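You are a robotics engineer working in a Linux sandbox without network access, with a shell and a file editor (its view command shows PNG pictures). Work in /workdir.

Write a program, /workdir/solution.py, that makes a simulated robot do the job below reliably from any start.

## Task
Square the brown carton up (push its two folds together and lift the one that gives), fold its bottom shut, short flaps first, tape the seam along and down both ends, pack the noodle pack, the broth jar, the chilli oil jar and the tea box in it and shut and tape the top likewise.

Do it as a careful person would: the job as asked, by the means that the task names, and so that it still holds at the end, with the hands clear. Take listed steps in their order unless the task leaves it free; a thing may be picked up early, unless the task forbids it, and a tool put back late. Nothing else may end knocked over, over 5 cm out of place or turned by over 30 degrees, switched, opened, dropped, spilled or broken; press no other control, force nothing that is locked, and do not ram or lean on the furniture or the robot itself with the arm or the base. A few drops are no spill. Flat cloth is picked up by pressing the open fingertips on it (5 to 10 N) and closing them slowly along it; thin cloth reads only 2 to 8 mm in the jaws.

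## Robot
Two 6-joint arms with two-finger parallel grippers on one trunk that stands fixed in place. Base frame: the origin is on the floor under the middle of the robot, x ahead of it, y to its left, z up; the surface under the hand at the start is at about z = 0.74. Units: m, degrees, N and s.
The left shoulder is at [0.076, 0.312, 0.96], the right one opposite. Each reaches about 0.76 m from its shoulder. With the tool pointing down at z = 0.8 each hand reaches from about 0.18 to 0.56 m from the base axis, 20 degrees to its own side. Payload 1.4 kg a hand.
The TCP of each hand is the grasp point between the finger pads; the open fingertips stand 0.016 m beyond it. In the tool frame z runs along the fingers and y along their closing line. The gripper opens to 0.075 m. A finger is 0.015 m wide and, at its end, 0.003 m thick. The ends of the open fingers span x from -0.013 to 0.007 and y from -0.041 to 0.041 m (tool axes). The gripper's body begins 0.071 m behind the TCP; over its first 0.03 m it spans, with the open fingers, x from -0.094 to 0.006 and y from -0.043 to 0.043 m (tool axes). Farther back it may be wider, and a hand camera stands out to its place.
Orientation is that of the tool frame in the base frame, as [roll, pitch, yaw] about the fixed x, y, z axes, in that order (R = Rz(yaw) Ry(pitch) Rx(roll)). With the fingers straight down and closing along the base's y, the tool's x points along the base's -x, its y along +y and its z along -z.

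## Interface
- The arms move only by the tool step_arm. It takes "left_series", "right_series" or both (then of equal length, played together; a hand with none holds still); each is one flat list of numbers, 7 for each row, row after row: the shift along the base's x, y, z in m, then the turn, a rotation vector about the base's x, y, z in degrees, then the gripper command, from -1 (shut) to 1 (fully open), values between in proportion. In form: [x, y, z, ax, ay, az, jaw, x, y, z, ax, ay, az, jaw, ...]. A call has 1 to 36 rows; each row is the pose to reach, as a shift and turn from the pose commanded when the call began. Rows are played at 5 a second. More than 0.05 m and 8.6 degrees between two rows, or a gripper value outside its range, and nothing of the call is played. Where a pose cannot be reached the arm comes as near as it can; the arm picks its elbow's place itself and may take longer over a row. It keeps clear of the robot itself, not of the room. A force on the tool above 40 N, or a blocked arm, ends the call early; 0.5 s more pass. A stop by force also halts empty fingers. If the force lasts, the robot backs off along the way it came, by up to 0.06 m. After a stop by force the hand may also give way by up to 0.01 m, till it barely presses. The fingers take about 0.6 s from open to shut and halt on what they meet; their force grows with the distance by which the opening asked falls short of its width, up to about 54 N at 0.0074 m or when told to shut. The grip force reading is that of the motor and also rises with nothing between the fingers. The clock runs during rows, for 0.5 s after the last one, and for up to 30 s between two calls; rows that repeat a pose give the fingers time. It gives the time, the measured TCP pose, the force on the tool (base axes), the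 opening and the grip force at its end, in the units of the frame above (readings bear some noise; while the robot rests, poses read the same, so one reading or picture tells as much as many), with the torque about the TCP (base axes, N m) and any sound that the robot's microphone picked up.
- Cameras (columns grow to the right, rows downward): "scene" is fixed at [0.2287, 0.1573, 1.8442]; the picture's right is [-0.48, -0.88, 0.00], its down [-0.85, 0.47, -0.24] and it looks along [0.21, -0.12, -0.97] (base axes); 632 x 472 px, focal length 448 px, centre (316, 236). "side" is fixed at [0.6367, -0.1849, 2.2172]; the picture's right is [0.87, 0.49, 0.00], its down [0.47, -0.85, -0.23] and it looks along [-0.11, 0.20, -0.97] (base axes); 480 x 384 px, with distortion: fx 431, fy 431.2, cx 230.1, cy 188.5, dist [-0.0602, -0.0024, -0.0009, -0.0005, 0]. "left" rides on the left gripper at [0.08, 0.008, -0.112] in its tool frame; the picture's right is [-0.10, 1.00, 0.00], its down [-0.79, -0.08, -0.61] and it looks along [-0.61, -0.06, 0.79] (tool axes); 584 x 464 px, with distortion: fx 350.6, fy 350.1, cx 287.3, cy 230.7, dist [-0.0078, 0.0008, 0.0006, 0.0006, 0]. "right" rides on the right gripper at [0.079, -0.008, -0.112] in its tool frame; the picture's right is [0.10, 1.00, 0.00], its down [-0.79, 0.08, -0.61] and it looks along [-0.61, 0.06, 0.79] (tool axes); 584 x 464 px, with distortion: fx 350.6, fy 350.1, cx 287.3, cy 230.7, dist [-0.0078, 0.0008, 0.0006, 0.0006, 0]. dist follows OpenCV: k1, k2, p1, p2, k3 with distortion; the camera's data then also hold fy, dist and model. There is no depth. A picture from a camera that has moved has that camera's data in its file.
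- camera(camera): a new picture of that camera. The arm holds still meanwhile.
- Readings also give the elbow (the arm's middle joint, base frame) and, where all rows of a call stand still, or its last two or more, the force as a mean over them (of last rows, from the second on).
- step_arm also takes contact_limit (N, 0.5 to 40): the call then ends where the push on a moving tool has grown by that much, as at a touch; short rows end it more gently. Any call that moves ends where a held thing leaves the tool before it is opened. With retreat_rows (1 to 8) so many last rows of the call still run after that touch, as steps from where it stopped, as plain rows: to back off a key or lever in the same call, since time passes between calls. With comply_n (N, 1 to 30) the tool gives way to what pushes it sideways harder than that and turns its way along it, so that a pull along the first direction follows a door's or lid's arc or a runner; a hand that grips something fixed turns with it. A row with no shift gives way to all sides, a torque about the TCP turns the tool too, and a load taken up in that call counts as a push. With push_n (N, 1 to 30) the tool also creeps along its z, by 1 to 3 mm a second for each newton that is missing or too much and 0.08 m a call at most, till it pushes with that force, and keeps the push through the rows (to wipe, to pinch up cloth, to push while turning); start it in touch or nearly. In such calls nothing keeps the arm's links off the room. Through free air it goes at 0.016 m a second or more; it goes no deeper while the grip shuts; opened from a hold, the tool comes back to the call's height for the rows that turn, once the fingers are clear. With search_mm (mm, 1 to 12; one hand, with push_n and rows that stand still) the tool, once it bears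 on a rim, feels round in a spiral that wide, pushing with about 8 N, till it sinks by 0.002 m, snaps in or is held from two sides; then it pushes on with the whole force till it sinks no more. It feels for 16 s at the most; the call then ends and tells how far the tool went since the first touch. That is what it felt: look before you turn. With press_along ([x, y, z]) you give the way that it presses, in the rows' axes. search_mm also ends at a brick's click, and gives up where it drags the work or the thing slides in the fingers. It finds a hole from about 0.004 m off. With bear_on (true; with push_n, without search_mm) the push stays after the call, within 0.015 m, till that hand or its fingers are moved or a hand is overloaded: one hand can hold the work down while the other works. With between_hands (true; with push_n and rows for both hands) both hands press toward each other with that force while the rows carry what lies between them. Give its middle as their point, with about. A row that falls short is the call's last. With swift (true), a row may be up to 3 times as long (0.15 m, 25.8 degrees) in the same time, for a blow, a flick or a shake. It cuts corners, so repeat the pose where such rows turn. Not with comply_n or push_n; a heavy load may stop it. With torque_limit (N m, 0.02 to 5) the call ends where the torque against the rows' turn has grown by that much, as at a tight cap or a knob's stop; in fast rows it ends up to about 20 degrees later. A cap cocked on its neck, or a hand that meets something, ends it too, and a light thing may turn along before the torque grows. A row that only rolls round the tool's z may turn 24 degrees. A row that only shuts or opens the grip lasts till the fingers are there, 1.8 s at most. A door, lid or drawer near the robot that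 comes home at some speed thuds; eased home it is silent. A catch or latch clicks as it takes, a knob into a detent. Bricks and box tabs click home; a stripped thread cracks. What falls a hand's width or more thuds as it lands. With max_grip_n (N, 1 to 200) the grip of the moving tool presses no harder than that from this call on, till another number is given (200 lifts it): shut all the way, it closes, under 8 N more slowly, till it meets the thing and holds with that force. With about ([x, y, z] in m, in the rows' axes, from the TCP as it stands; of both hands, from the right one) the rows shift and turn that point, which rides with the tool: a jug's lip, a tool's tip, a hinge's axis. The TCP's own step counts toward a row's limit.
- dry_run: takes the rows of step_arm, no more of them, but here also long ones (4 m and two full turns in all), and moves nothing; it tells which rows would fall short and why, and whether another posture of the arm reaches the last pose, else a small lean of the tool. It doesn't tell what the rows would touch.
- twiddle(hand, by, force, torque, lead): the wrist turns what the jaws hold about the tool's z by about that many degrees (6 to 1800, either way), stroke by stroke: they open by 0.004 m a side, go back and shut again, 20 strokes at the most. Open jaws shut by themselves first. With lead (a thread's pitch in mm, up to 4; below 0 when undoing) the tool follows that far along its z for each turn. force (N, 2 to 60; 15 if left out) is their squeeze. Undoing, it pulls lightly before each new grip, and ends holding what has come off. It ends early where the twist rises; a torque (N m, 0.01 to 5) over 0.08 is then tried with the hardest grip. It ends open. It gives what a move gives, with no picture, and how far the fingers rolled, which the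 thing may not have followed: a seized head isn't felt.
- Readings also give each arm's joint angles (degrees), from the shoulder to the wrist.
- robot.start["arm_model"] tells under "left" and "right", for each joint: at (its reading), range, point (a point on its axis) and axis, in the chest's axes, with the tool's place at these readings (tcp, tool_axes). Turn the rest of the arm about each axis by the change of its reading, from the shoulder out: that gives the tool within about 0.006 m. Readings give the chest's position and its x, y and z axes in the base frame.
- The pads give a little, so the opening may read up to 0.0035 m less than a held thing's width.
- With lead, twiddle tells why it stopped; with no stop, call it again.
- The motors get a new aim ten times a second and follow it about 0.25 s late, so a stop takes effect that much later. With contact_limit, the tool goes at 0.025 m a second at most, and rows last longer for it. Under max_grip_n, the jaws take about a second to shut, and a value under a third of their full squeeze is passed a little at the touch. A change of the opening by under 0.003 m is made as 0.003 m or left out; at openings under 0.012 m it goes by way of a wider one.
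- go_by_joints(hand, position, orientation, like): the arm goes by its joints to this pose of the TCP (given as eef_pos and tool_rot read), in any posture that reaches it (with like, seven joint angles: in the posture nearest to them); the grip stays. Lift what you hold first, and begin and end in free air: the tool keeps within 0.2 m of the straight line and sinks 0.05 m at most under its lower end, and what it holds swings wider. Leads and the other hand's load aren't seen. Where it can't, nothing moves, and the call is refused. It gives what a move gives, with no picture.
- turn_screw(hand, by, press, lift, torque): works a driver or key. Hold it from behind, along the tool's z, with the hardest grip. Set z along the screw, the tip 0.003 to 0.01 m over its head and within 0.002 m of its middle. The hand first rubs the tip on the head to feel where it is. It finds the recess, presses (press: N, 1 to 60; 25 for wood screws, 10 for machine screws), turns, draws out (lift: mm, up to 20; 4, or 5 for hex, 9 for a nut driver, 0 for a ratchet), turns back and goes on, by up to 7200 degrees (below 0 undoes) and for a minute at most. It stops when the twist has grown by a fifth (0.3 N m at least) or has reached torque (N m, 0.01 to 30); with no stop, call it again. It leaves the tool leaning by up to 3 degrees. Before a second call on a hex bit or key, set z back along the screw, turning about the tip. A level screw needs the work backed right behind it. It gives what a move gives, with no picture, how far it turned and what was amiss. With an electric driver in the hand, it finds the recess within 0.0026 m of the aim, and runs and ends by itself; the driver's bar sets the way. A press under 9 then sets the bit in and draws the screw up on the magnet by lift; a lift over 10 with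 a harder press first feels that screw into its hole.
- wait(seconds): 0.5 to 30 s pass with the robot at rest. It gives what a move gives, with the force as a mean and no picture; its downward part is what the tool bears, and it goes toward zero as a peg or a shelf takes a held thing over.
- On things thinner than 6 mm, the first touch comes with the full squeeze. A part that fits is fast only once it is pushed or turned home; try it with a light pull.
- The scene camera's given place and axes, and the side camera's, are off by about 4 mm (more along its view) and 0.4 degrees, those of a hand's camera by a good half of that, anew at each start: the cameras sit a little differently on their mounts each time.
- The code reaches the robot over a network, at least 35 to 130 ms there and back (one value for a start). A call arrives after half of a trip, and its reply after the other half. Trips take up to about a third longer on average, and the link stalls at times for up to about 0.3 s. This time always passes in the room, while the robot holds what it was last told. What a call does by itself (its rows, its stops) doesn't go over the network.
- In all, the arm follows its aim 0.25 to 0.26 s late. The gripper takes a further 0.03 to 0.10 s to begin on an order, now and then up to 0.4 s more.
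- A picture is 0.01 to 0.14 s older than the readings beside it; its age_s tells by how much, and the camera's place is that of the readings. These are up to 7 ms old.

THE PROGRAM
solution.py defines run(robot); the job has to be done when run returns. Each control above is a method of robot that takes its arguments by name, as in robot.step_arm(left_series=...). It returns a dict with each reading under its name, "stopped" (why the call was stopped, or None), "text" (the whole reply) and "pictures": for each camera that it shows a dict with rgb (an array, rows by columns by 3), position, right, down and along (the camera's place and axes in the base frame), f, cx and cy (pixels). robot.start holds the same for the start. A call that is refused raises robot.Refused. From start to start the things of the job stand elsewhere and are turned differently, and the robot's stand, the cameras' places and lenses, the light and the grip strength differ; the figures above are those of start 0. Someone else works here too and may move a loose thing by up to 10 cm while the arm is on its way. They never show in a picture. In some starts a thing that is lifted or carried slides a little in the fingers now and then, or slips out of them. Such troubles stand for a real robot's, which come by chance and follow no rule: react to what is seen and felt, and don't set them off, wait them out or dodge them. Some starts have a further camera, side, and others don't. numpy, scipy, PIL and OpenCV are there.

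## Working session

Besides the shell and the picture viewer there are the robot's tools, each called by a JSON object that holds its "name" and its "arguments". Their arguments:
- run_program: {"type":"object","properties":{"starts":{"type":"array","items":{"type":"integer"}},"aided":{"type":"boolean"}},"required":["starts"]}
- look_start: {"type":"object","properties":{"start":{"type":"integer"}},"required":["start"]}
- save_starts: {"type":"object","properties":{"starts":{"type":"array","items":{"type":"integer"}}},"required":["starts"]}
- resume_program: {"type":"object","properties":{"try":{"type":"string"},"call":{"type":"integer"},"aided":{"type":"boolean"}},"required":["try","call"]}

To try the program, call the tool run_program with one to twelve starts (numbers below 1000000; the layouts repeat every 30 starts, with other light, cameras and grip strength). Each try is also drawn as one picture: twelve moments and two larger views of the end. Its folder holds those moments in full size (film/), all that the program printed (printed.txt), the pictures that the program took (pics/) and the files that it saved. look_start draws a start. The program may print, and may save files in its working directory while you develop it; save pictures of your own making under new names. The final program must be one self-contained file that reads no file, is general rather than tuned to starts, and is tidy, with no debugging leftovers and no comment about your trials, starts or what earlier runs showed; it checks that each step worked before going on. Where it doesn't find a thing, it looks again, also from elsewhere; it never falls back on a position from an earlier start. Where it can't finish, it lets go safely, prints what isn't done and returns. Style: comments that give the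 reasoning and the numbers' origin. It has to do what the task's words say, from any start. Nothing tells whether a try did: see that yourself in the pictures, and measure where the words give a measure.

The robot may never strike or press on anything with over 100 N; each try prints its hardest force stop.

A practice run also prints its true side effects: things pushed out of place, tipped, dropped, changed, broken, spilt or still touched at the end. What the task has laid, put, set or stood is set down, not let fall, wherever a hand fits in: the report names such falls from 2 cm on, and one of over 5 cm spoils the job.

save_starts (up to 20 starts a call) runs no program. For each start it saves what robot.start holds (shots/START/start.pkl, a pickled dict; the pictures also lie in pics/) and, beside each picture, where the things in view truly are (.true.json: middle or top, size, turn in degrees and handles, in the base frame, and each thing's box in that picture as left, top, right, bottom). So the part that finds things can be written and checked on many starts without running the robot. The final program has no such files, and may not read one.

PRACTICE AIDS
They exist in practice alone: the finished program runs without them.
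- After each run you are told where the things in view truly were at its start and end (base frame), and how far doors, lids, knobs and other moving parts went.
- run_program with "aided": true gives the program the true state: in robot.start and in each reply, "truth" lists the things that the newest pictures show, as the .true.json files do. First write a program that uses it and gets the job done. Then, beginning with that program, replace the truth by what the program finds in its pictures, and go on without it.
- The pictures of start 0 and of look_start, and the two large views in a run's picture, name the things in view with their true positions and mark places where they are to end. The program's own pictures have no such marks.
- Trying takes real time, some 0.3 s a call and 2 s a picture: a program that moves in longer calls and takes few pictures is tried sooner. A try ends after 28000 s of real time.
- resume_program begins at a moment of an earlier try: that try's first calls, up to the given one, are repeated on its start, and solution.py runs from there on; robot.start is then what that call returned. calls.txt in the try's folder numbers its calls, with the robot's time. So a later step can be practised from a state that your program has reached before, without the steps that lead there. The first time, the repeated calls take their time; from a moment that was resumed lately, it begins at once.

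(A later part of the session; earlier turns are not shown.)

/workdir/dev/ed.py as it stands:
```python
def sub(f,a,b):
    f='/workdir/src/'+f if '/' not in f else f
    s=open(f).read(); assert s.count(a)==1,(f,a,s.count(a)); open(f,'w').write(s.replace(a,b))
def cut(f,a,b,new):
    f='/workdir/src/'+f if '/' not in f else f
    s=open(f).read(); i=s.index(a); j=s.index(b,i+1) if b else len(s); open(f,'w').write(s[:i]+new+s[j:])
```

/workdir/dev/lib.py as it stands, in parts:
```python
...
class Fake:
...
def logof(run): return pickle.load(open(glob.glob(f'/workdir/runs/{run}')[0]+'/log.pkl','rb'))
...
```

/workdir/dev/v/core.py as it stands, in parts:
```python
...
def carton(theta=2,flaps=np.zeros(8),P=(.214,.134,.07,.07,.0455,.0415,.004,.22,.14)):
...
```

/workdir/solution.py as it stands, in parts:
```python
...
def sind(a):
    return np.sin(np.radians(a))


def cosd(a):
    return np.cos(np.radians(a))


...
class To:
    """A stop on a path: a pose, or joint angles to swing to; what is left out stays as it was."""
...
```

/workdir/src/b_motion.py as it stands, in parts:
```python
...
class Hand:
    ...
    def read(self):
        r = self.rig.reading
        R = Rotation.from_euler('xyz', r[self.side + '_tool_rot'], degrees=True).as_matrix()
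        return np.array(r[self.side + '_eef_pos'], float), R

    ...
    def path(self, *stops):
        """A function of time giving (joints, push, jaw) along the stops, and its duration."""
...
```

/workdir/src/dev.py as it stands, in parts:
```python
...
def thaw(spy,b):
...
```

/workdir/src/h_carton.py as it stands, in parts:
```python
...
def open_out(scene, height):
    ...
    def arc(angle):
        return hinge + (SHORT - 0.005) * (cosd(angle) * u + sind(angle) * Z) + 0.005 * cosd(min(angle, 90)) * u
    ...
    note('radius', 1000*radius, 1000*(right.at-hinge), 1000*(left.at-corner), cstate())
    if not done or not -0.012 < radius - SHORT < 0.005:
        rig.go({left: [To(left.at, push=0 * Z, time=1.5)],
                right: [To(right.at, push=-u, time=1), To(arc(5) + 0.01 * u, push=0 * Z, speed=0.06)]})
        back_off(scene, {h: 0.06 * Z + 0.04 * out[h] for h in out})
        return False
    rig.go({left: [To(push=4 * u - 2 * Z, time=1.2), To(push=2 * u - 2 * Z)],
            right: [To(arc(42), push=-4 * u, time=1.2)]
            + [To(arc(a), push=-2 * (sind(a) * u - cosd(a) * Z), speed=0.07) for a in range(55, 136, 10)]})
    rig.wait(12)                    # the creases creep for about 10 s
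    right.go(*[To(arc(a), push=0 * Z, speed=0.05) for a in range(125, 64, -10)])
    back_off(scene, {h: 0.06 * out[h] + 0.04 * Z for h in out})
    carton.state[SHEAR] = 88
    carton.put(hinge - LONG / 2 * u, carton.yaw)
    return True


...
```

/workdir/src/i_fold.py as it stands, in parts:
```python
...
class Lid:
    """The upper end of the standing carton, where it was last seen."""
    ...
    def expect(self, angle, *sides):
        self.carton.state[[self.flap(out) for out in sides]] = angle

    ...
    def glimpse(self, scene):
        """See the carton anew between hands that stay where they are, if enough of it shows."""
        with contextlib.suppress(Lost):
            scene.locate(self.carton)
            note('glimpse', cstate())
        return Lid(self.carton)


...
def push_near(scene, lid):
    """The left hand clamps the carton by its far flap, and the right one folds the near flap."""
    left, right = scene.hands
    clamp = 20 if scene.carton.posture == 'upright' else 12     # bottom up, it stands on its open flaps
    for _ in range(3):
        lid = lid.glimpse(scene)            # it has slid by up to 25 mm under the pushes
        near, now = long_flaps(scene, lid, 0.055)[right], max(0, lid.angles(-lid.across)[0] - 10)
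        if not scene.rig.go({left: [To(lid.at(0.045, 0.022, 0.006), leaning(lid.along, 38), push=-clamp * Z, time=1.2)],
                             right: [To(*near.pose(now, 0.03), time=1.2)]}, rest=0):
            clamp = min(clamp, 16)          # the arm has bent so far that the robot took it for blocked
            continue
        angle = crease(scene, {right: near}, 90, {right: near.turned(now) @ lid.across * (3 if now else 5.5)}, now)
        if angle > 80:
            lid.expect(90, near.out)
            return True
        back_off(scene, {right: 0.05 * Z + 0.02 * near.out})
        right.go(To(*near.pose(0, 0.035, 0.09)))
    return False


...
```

```bash
cd /workdir && awk '/== longs/{exit} /== shorts/{f=1} f' runs/105_start187/notes.txt | sed -n 10,22p | sed -E 's/[lr]b=[0-9]+ ?//g' | cut -c1-200; dev/lg 105_start187 188 206 left | cut -c1-160; echo; for d in runs/105_start* runs/097_start*; do awk '/== longs/{exit} /== shorts/{f=1} f' $d/notes.txt | grep -B1 -m1 glimpse | sed -E 's/[lr]b=[0-9]+ ?//g; s/bottom up \[(-?[0-9]+, -?[0-9]+, -?[0-9]+),.*shear [0-9]+/\1/' | tr '\n' ' ' | cut -c1-250; echo; done
```

```text
18:4.9/4,0 35:4.1/3,0 48:5.0/2,0 60:5.8/2,0
[-2.4 -3.5 -0.6] [-2.9 -3.3 -0.9] [ 2.6  3.3 -3.3] [-1.   3.4  4. ]  87 in [0.473, -0.046, 0.897] -29.0 bb=8 fb=39 ft=3 
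[-1.9 -5.4 -2.9] [4.3 7.8 2.8] [ 3.   4.  -3.7] [-1.4  2.1  3.1]  87 in [0.473, -0.049, 0.896] -29.0 bb=11 fb=41 ft=5 
[-2.3 -6.4 -3.8] [6.6 7.3 0.2] [ 3.5  4.9 -4.3] [-1.6  1.   2.1]  87 in [0.472, -0.051, 0.896] -29.0 bb=13 fb=43 ft=6 
[-3.  -7.1 -4.7] [8.8 8.3 0.1] [ 3.9  5.7 -4.9] [-2.   1.   1.3]  87 in [0.471, -0.052, 0.896] -30.0 bb=13 fb=45 ft=6 
[-4.  -8.4 -6.4] [ 8.2  7.2 -0.2] [ 4.5  6.7 -5.7] [-2.5  0.4  0.5]  87 in [0.471, -0.053, 0.896] -30.0 bb=15 fb=46 ft=8 
[-5.1 -9.  -8.2] [ 7.   6.9 -2.7] [ 4.9  7.6 -6.2] [-3.1 -0.7 -1.9]  87 in [0.469, -0.056, 0.896] -30.0 bb=16 fb=51 ft=10 
[-5.4 -8.4 -8.4] [ 8.2 14.6 -6.5] [ 5.4  8.5 -7. ] [-3.2 -0.6 -2. ]  87 in [0.469, -0.057, 0.896] -30.0 bb=14 fb=51 ft=10 
[-4.9 -8.  -9.1] [ 8.6 18.3 -5. ] [ 5.9  9.3 -7.8] [-3.3 -0.5 -2.1]  87 in [0.469, -0.057, 0.896] -30.0 bb=18 fb=51 ft=10 
[ -4.   -7.6 -10.2] [ 9.9 21.7 -3.1] [ 6.4 10.2 -8.6] [-3.4 -0.5 -2.2]  87 in [0.469, -0.057, 0.896] -30.0 bb=22 fb=51 ft=10 
[ -3.4  -7.2 -10.7] [11.1 27.1 -4.6] [ 6.8 10.8 -9.2] [-3.4 -0.2 -2.3]  87 in [0.469, -0.057, 0.896] -30.0 bb=26 fb=51 ft=10 
21:4.2/4,-3 26:6.3/5,-4 31:7.7/6,-4 35:9.0/7,-5 40:11.2/8,-6 47:13.1/9,-6 55:12.6/10,-7 63:12.3/11,-8 71:12.4/12,-9 91:10.6/13,-9
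glimpse (204) bottom up [455, -80, -35, 90, 35, 90, 90, 91, 0, 0, 0, 0] shear 91 in [0.454, -0.086, 0.896] -34.0 bb=27 bt=-8 fb=35 ft=5 
188 step 3 [495  33 949] tilt 47 [21 31 82 28 60 11] F [4 1 0] w0 
189 step 9 [500  44 974] tilt 47 [20 31 77 35 58  9] F [-10   2  -3] w0 
190 step 2 [500  44 974] tilt 47 [20 31 76 35 58  9] F [-11   1  -2] w0 
191 step 4 [487  22 973] tilt 46 [24 29 80 33 62 11] F [11  1  3] w0 
192 step 4 [483  15 971] tilt 44 [27 26 83 29 72 11] F [10  3  5] w0 
193 step 2 [483  10 966] tilt 44 [29 26 84 28 75 11] F [9 5 6] w0 
194 step 2 [483   8 963] tilt 44 [30 26 85 27 77 11] F [10  5  6] w0 
195 step 2 [481   4 960] tilt 44 [31 26 86 26 79 10] F [11  6  8] w0 
196 step 2 [478   1 955] tilt 43 [32 26 86 25 80 10] F [10  8  9] w0 
197 step 2 [477   3 945] tilt 42 [33 26 88 24 85  9] F [10  7  8] w0 
198 step 2 [475   3 940] tilt 41 [34 26 88 24 89  8] F [ 4 12 10] w0 
199 step 2 [475   3 935] tilt 41 [36 27 88 24 92  8] F [ 5  9 13] w0 
200 step 2 [475   6 926] tilt 40 [37 27 90 23 96  7] F [ 5  7 14] w0 
201 step 5 [474   3 925] tilt 41 [38 28 90 23 98  7] F [ 7  9 17] w0 
202 step 0 [460 -19 925] tilt 41 [40 28 90 22 96  7] F [ 2  4 15] w0 
203 side
204 scene
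205 step 6 [431 -33 925] tilt 42 [44 25 94 20 97  9] F [ 8 -2 12] w0 
206 step 0 [432 -32 925] tilt 42 [44 25 94 20 97  9] F [ 8 -1 11] w0 

16:4.5/3,-2 21:5.8/3,-1 24:7.8/4,-2 29:9.9/5,-2 42:10.5/6,-3 63:7.6/7,-4 80:5.9/7,-4 86:6.7/6,-4 glimpse (233) 484, -48, -29 in [0.475, -0.045, 0.896] -28.0 bb=91 fb=24 ft=3  

15:4.7/4,-2 18:6.4/4,-2 22:8.3/5,-2 28:10.2/6,-3 40:9.6/7,-4 54:8.5/8,-5 70:7.2/9,-6 83:6.9/9,-6 86:7.8/10,-6 glimpse (224) 481, -45, -28 in [0.473, -0.044, 0.896] -27.0 bb=91 fb=24 ft=4  

20:4.3/5,-4 24:6.0/6,-4 30:8.1/7,-5 34:9.2/9,-6 38:11.4/10,-7 46:13.1/11,-7 60:12.2/12,-8 74:11.1/12,-9 90:10.2/11,-8 glimpse (180) 476, -55, -31 in [0.477, -0.05, 0.896] -30.0 bb=91 fb=28 ft=7  

12:4.7/4,-2 15:6.0/4,-2 19:7.7/5,-2 26:8.8/6,-3 34:9.0/8,-4 46:8.3/9,-5 59:7.4/10,-6 72:7.2/11,-7 90:5.9/11,-7 glimpse (199) 480, -44, -29 in [0.476, -0.041, 0.896] -28.0 bb=91 fb=26 ft=6  

18:4.6/4,-3 22:6.6/5,-4 28:8.8/7,-4 35:9.5/8,-5 46:9.7/9,-6 59:9.6/10,-7 75:8.4/10,-7 91:7.6/10,-8 glimpse (200) 476, -43, -32 in [0.471, -0.047, 0.896] -29.0 bb=91 fb=25 ft=4  

20:4.2/5,-4 24:6.0/6,-4 30:8.3/8,-5 40:9.0/9,-6 55:8.4/10,-7 72:7.3/11,-8 89:6.2/11,-8 glimpse (199) 477, -50, -35 in [0.471, -0.051, 0.896] -33.0 bb=91 bt=3 fb=29 ft=3  

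21:4.2/4,-3 26:6.3/5,-4 31:7.7/6,-4 35:9.0/7,-5 40:11.2/8,-6 47:13.1/9,-6 55:12.6/10,-7 63:12.3/11,-8 71:12.4/12,-9 91:10.6/13,-9 glimpse (204) 455, -80, -35 in [0.454, -0.086, 0.896] -34.0 bb=27 bt=-8 fb=35 ft=5  

18:4.5/5,-3 22:6.5/6,-4 27:8.9/8,-5 38:9.4/9,-6 54:8.8/10,-7 69:8.0/11,-8 89:6.1/10,-8 glimpse (190) 476, -47, -29 in [0.474, -0.045, 0.896] -28.0 bb=91 fb=26 ft=4  

14:4.8/4,-2 18:6.2/4,-2 26:7.6/4,-2 40:6.9/5,-3 56:5.7/6,-3 70:5.1/6,-4 82:5.7/6,-4 89:6.0/6,-4 glimpse (234) 478, -41, -30 in [0.471, -0.038, 0.896] -29.0 bb=91 fb=26  

20:4.5/4,-3 26:6.8/4,-3 29:8.4/5,-4 34:10.8/7,-5 44:12.4/8,-6 57:11.9/10,-7 81:7.9/10,-7 89:8.1/9,-7 glimpse (202) 475, -50, -28 in [0.47, -0.047, 0.896] -28.0 bb=91 fb=30 ft=4  

14:4.7/3,-1 18:6.2/3,-1 22:8.2/4,-2 29:9.8/5,-2 39:9.7/6,-4 56:7.7/8,-5 69:7.0/9,-5 81:6.9/9,-6 86:7.4/9,-6 glimpse (224) 481, -44, -32 in [0.475, -0.047, 0.896] -31.0 bb=91 fb=24 ft=3  

18:4.1/4,-2 22:6.0/4,-2 26:8.1/4,-2 38:8.8/5,-3 54:7.7/6,-3 68:7.0/7,-4 85:6.0/7,-5 glimpse (171) 480, -52, -32 in [0.483, -0.05, 0.896] -31.0 bb=91 fb=22 ft=3  

14:5.0/5,-3 18:6.4/5,-3 22:8.6/6,-4 26:11.1/8,-5 38:12.5/9,-6 54:10.9/10,-7 72:8.9/11,-8 81:10.0/11,-8 81:12.2/11,-8 glimpse (251) 483, -55, -30 in [0.472, -0.049, 0.896] -30.0 bb=91 fb=25 ft=5  

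22:4.6/1,-0 26:6.8/0,1 31:9.2/1,1 36:11.6/1,1 43:12.6/1,1 54:12.8/0,1 65:11.2/0,1 81:8.8/1,1 88:8.1/0,1 glimpse (230) 475, -53, -31 in [0.473, -0.055, 0.896] -30.0 bb=91 fb=27 ft=3  

13:4.8/4,-2 17:6.0/4,-2 21:8.0/5,-2 31:9.3/5,-3 50:7.0/6,-3 62:6.8/7,-4 74:6.8/7,-4 89:6.2/8,-5 glimpse (206) 478, -33, -31 in [0.472, -0.039, 0.896] -28.0 bb=91 fb=22 ft=4  

17:4.6/5,-3 21:6.3/7,-4 26:8.7/8,-6 38:9.8/10,-7 54:8.6/11,-8 72:7.2/11,-8 88:6.5/10,-7 glimpse (193) 478, -46, -28 in [0.471, -0.044, 0.896] -27.0 bb=91 fb=25 ft=4  

17:4.6/5,-3 22:6.4/5,-4 26:8.3/7,-4 34:10.3/8,-5 52:8.8/9,-6 70:7.1/10,-7 86:6.4/10,-7 glimpse (210) 478, -48, -30 in [0.472, -0.048, 0.896] -29.0 bb=91 fb=25 ft=5  

15:4.8/3,-2 18:6.0/4,-2 22:7.8/5,-2 33:8.6/6,-3 48:7.6/7,-4 62:6.6/7,-4 74:6.7/8,-5 89:6.0/8,-5 glimpse (193) 482, -40, -32 in [0.483, -0.038, 0.896] -29.0 bb=91 fb=24 ft=3  

13:4.9/3,-1 15:6.1/4,-2 20:7.9/5,-2 25:9.7/6,-3 32:9.9/8,-4 44:9.3/9,-5 59:8.2/9,-6 70:8.1/10,-7 81:8.4/11,-7 82:10.3/11,-7 83:12.6/11,-7 glimpse (229) 483, -47, -29 in [0.477, -0.046, 0.896] -30.0 bb=91 fb=24 ft=5  

18:4.6/5,-3 24:6.3/5,-4 27:7.9/7,-5 39:8.9/8,-5 54:8.1/9,-6 68:7.5/10,-7 85:6.0/10,-7 glimpse (192) 476, -47, -29 bb=91 fb=29 ft=4  

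16:4.6/4,-3 20:6.3/5,-3 25:8.7/6,-3 36:10.4/7,-4 55:8.6/7,-5 74:7.1/8,-5 89:6.9/8,-5 glimpse (186) 480, -44, -32 in [0.479, -0.048, 0.896] -30.0 bb=91 fb=25 ft=3  

16:4.6/5,-3 20:6.4/6,-3 25:8.9/7,-4 38:10.0/8,-5 58:7.6/8,-5 78:5.4/9,-6 88:5.9/9,-6 glimpse (205) 482, -38, -24 bb=91 fb=22  

14:4.7/3,-2 18:6.3/4,-2 22:8.6/5,-3 39:9.0/6,-3 58:7.6/6,-4 76:6.7/7,-4 87:8.2/7,-5 glimpse (221) 473, -49, -24 bb=91 fb=22 ft=6  

16:4.6/3,-2 21:6.0/4,-2 25:8.2/5,-3 30:10.1/6,-3 43:10.7/7,-4 62:8.4/8,-5 79:7.3/9,-6 88:7.7/9,-6 glimpse (226) 483, -44, -33 in [0.475, -0.036, 0.896] -31.0 bb=91 fb=27 ft=5  
```

```bash
cd /workdir && cat > dev/gl.py <<'E'
exec(open('/workdir/dev/lib.py').read())
import re,os
for d in sys.argv[1:]:
    run=os.path.basename(d); L={k:e for k,name,a,e in logof(run)}; o=[]
    for m in re.finditer(r'glimpse \((\d+)\) (\w+)[ a-z]*\[([-0-9, ]+)\]',open(d+'/notes.txt').read()):
        st=np.array(eval(m.group(3)),float); e=L[int(m.group(1))]
        if max(st[4:8][::2] if m.group(2)=='bottom' else st[8:][::2])<80: continue
        sc=thaw(Fake({}),e['scene']); sc.rig.reading={**sc.rig.reading,**e}; sc.carton.state=st; lid=Lid(sc.carton); v=sc.left.at-lid.middle
        o.append(f"{m.group(2)[0]}({1000*v@lid.along:.0f},{1000*v@lid.across:.0f},{1000*v[2]:.0f})")
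    print(run,*o)
E
python3 dev/gl.py runs/105_start* runs/097_start*
```

```text
105_start181 b(18,27,10) u(51,16,9)
105_start182 b(17,31,11) u(55,8,9)
105_start183 b(19,40,9) u(59,3,9)
105_start184 b(21,28,8) u(51,15,8)
105_start185 b(21,27,8) u(54,14,7)
105_start186 b(18,25,9) u(64,8,8) u(66,5,3)
105_start187 b(28,66,8) b(34,69,8) b(37,66,8) b(16,25,7) u(63,3,6)
105_start188 b(18,29,8) u(59,6,7)
105_start189 b(18,24,9) u(52,11,8)
105_start190 b(19,37,9) u(69,12,8)
105_start191 b(16,28,10) u(52,18,8)
105_start192 b(20,27,7) u(55,11,6)
097_start172 b(22,34,15) u(53,14,12)
097_start173 b(19,35,9) u(52,26,8)
097_start174 b(12,20,8) u(64,-1,6)
097_start175 b(17,28,9) u(60,17,7)
097_start176 b(20,28,8) u(60,6,7)
097_start177 b(21,23,8) u(56,22,7)
097_start178 b(19,30,14) u(44,22,12)
097_start179 b(18,28,7) u(61,13,6)
097_start180 b(22,25,9) u(43,41,8)
097_start205 b(18,23,7) u(68,87,-28) u(-77,-108,-38)
097_start208 b(14,28,10) u(69,10,8)
097_start211 b(20,29,9) u(43,39,8)
```

```bash
cd /workdir && python3 - <<'E'
exec(open('dev/ed.py').read())
sub('i_fold.py','''        lid = lid.glimpse(scene)            # it has slid by up to 25 mm under the pushes
''','''        lid = lid.glimpse(scene)            # it has slid by up to 25 mm under the pushes
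        if (left.at - lid.middle) @ lid.across > 0.053:
            lid.expect(10, lid.across)      # the tip is at the hinge: it has moved the carton, not the flap
            return False
''')
sub('h_carton.py','''            + [To(arc(a), push=-2 * (sind(a) * u - cosd(a) * Z), speed=0.07) for a in range(55, 136, 10)]})
''','''            + [To(arc(a), push=-2 * (sind(a) * u - cosd(a) * Z), speed=0.07 if a < 120 else 0.025)
               for a in range(55, 136, 10)]})
''')
E
./final && cp solution.py old/final_106.py && python3 -m pyflakes solution.py 2>/dev/null | head; python3 -c "import ast;ast.parse(open('solution.py').read())"; grep -nE "note\(|nshow|TRACE|checkpoint|truth|cstate" solution.py | grep -v "self.note\|def note" | head; sed -n '/^def crease/,/^def square_tube/p' solution.py
```

```text
2814 lines 125 widest
def crease(scene, flaps, until, push, now=0, slope=0):
    """Hands that are at their flaps fold them up to an angle; gives the angle, or 0 if they met nothing.

    Push has the force with which each hand starts. A hand that has no flap holds against the
    other, and what more that takes of it goes downward by a slope.
    """
    rig, first, out, load, most = scene.rig, dict(push), next(iter(flaps.values())).out, 0, 0
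    rig.go({h: [To(*flap.pose(now, 0.012), speed=0.06)] for h, flap in flaps.items()}, rest=0.2)
    rig.settle(*(h for h in flaps if not h.push.any()), within=0.004)
    for _ in range(int((until - now) / 14) + 7):
        before, goal = now, min(now + 14, until)
        if not rig.go({h: [To(*flaps[h].pose(goal) if h in flaps else (), push=push[h], speed=0.04)] for h in push}):
            break
        slid = sum(level(h.at - h.aim) for h in push if h not in flaps)
        place = np.mean([flap.place(h.at - slid) for h, flap in flaps.items()], 0)
        now, radius = Flap.angle(*place), norm(place)
        load = np.mean([-h.force @ flap.turned(now) @ flap.out for h, flap in flaps.items()])
        most = max(most, load)
        # Each step starts from the force that the last one took, so the soft arms do not lag.
        for h in push:
            if h in flaps:
                force = flaps[h].tamed(flaps[h].turned(min(10, now - before)) @ h.force, h.give, min(now + 7, until), radius)
                push[h] = force * min(1.15 if now - before < 5 else 1, 14 / norm(force))
            else:
                push[h] = first[h] + np.clip((h.force - first[h]) @ out, -2, 9) * (out - slope * Z)
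        if now > until - (6 if load < 12 else 10) or radius < 0.025 or load < 0.5 < most - 2.5:
            break
    if now > 80:
        # A little more force takes them to their ends, however the carton has slid.
        rig.go({h: [To(*flap.pose(until), push=h.force - 3 * flap.turned(until) @ flap.out, time=0.8)]
                for h, flap in flaps.items()})
    return now if load > 1 else 0           # a crease takes 2.5 N at the least


def square_tube(scene):
```

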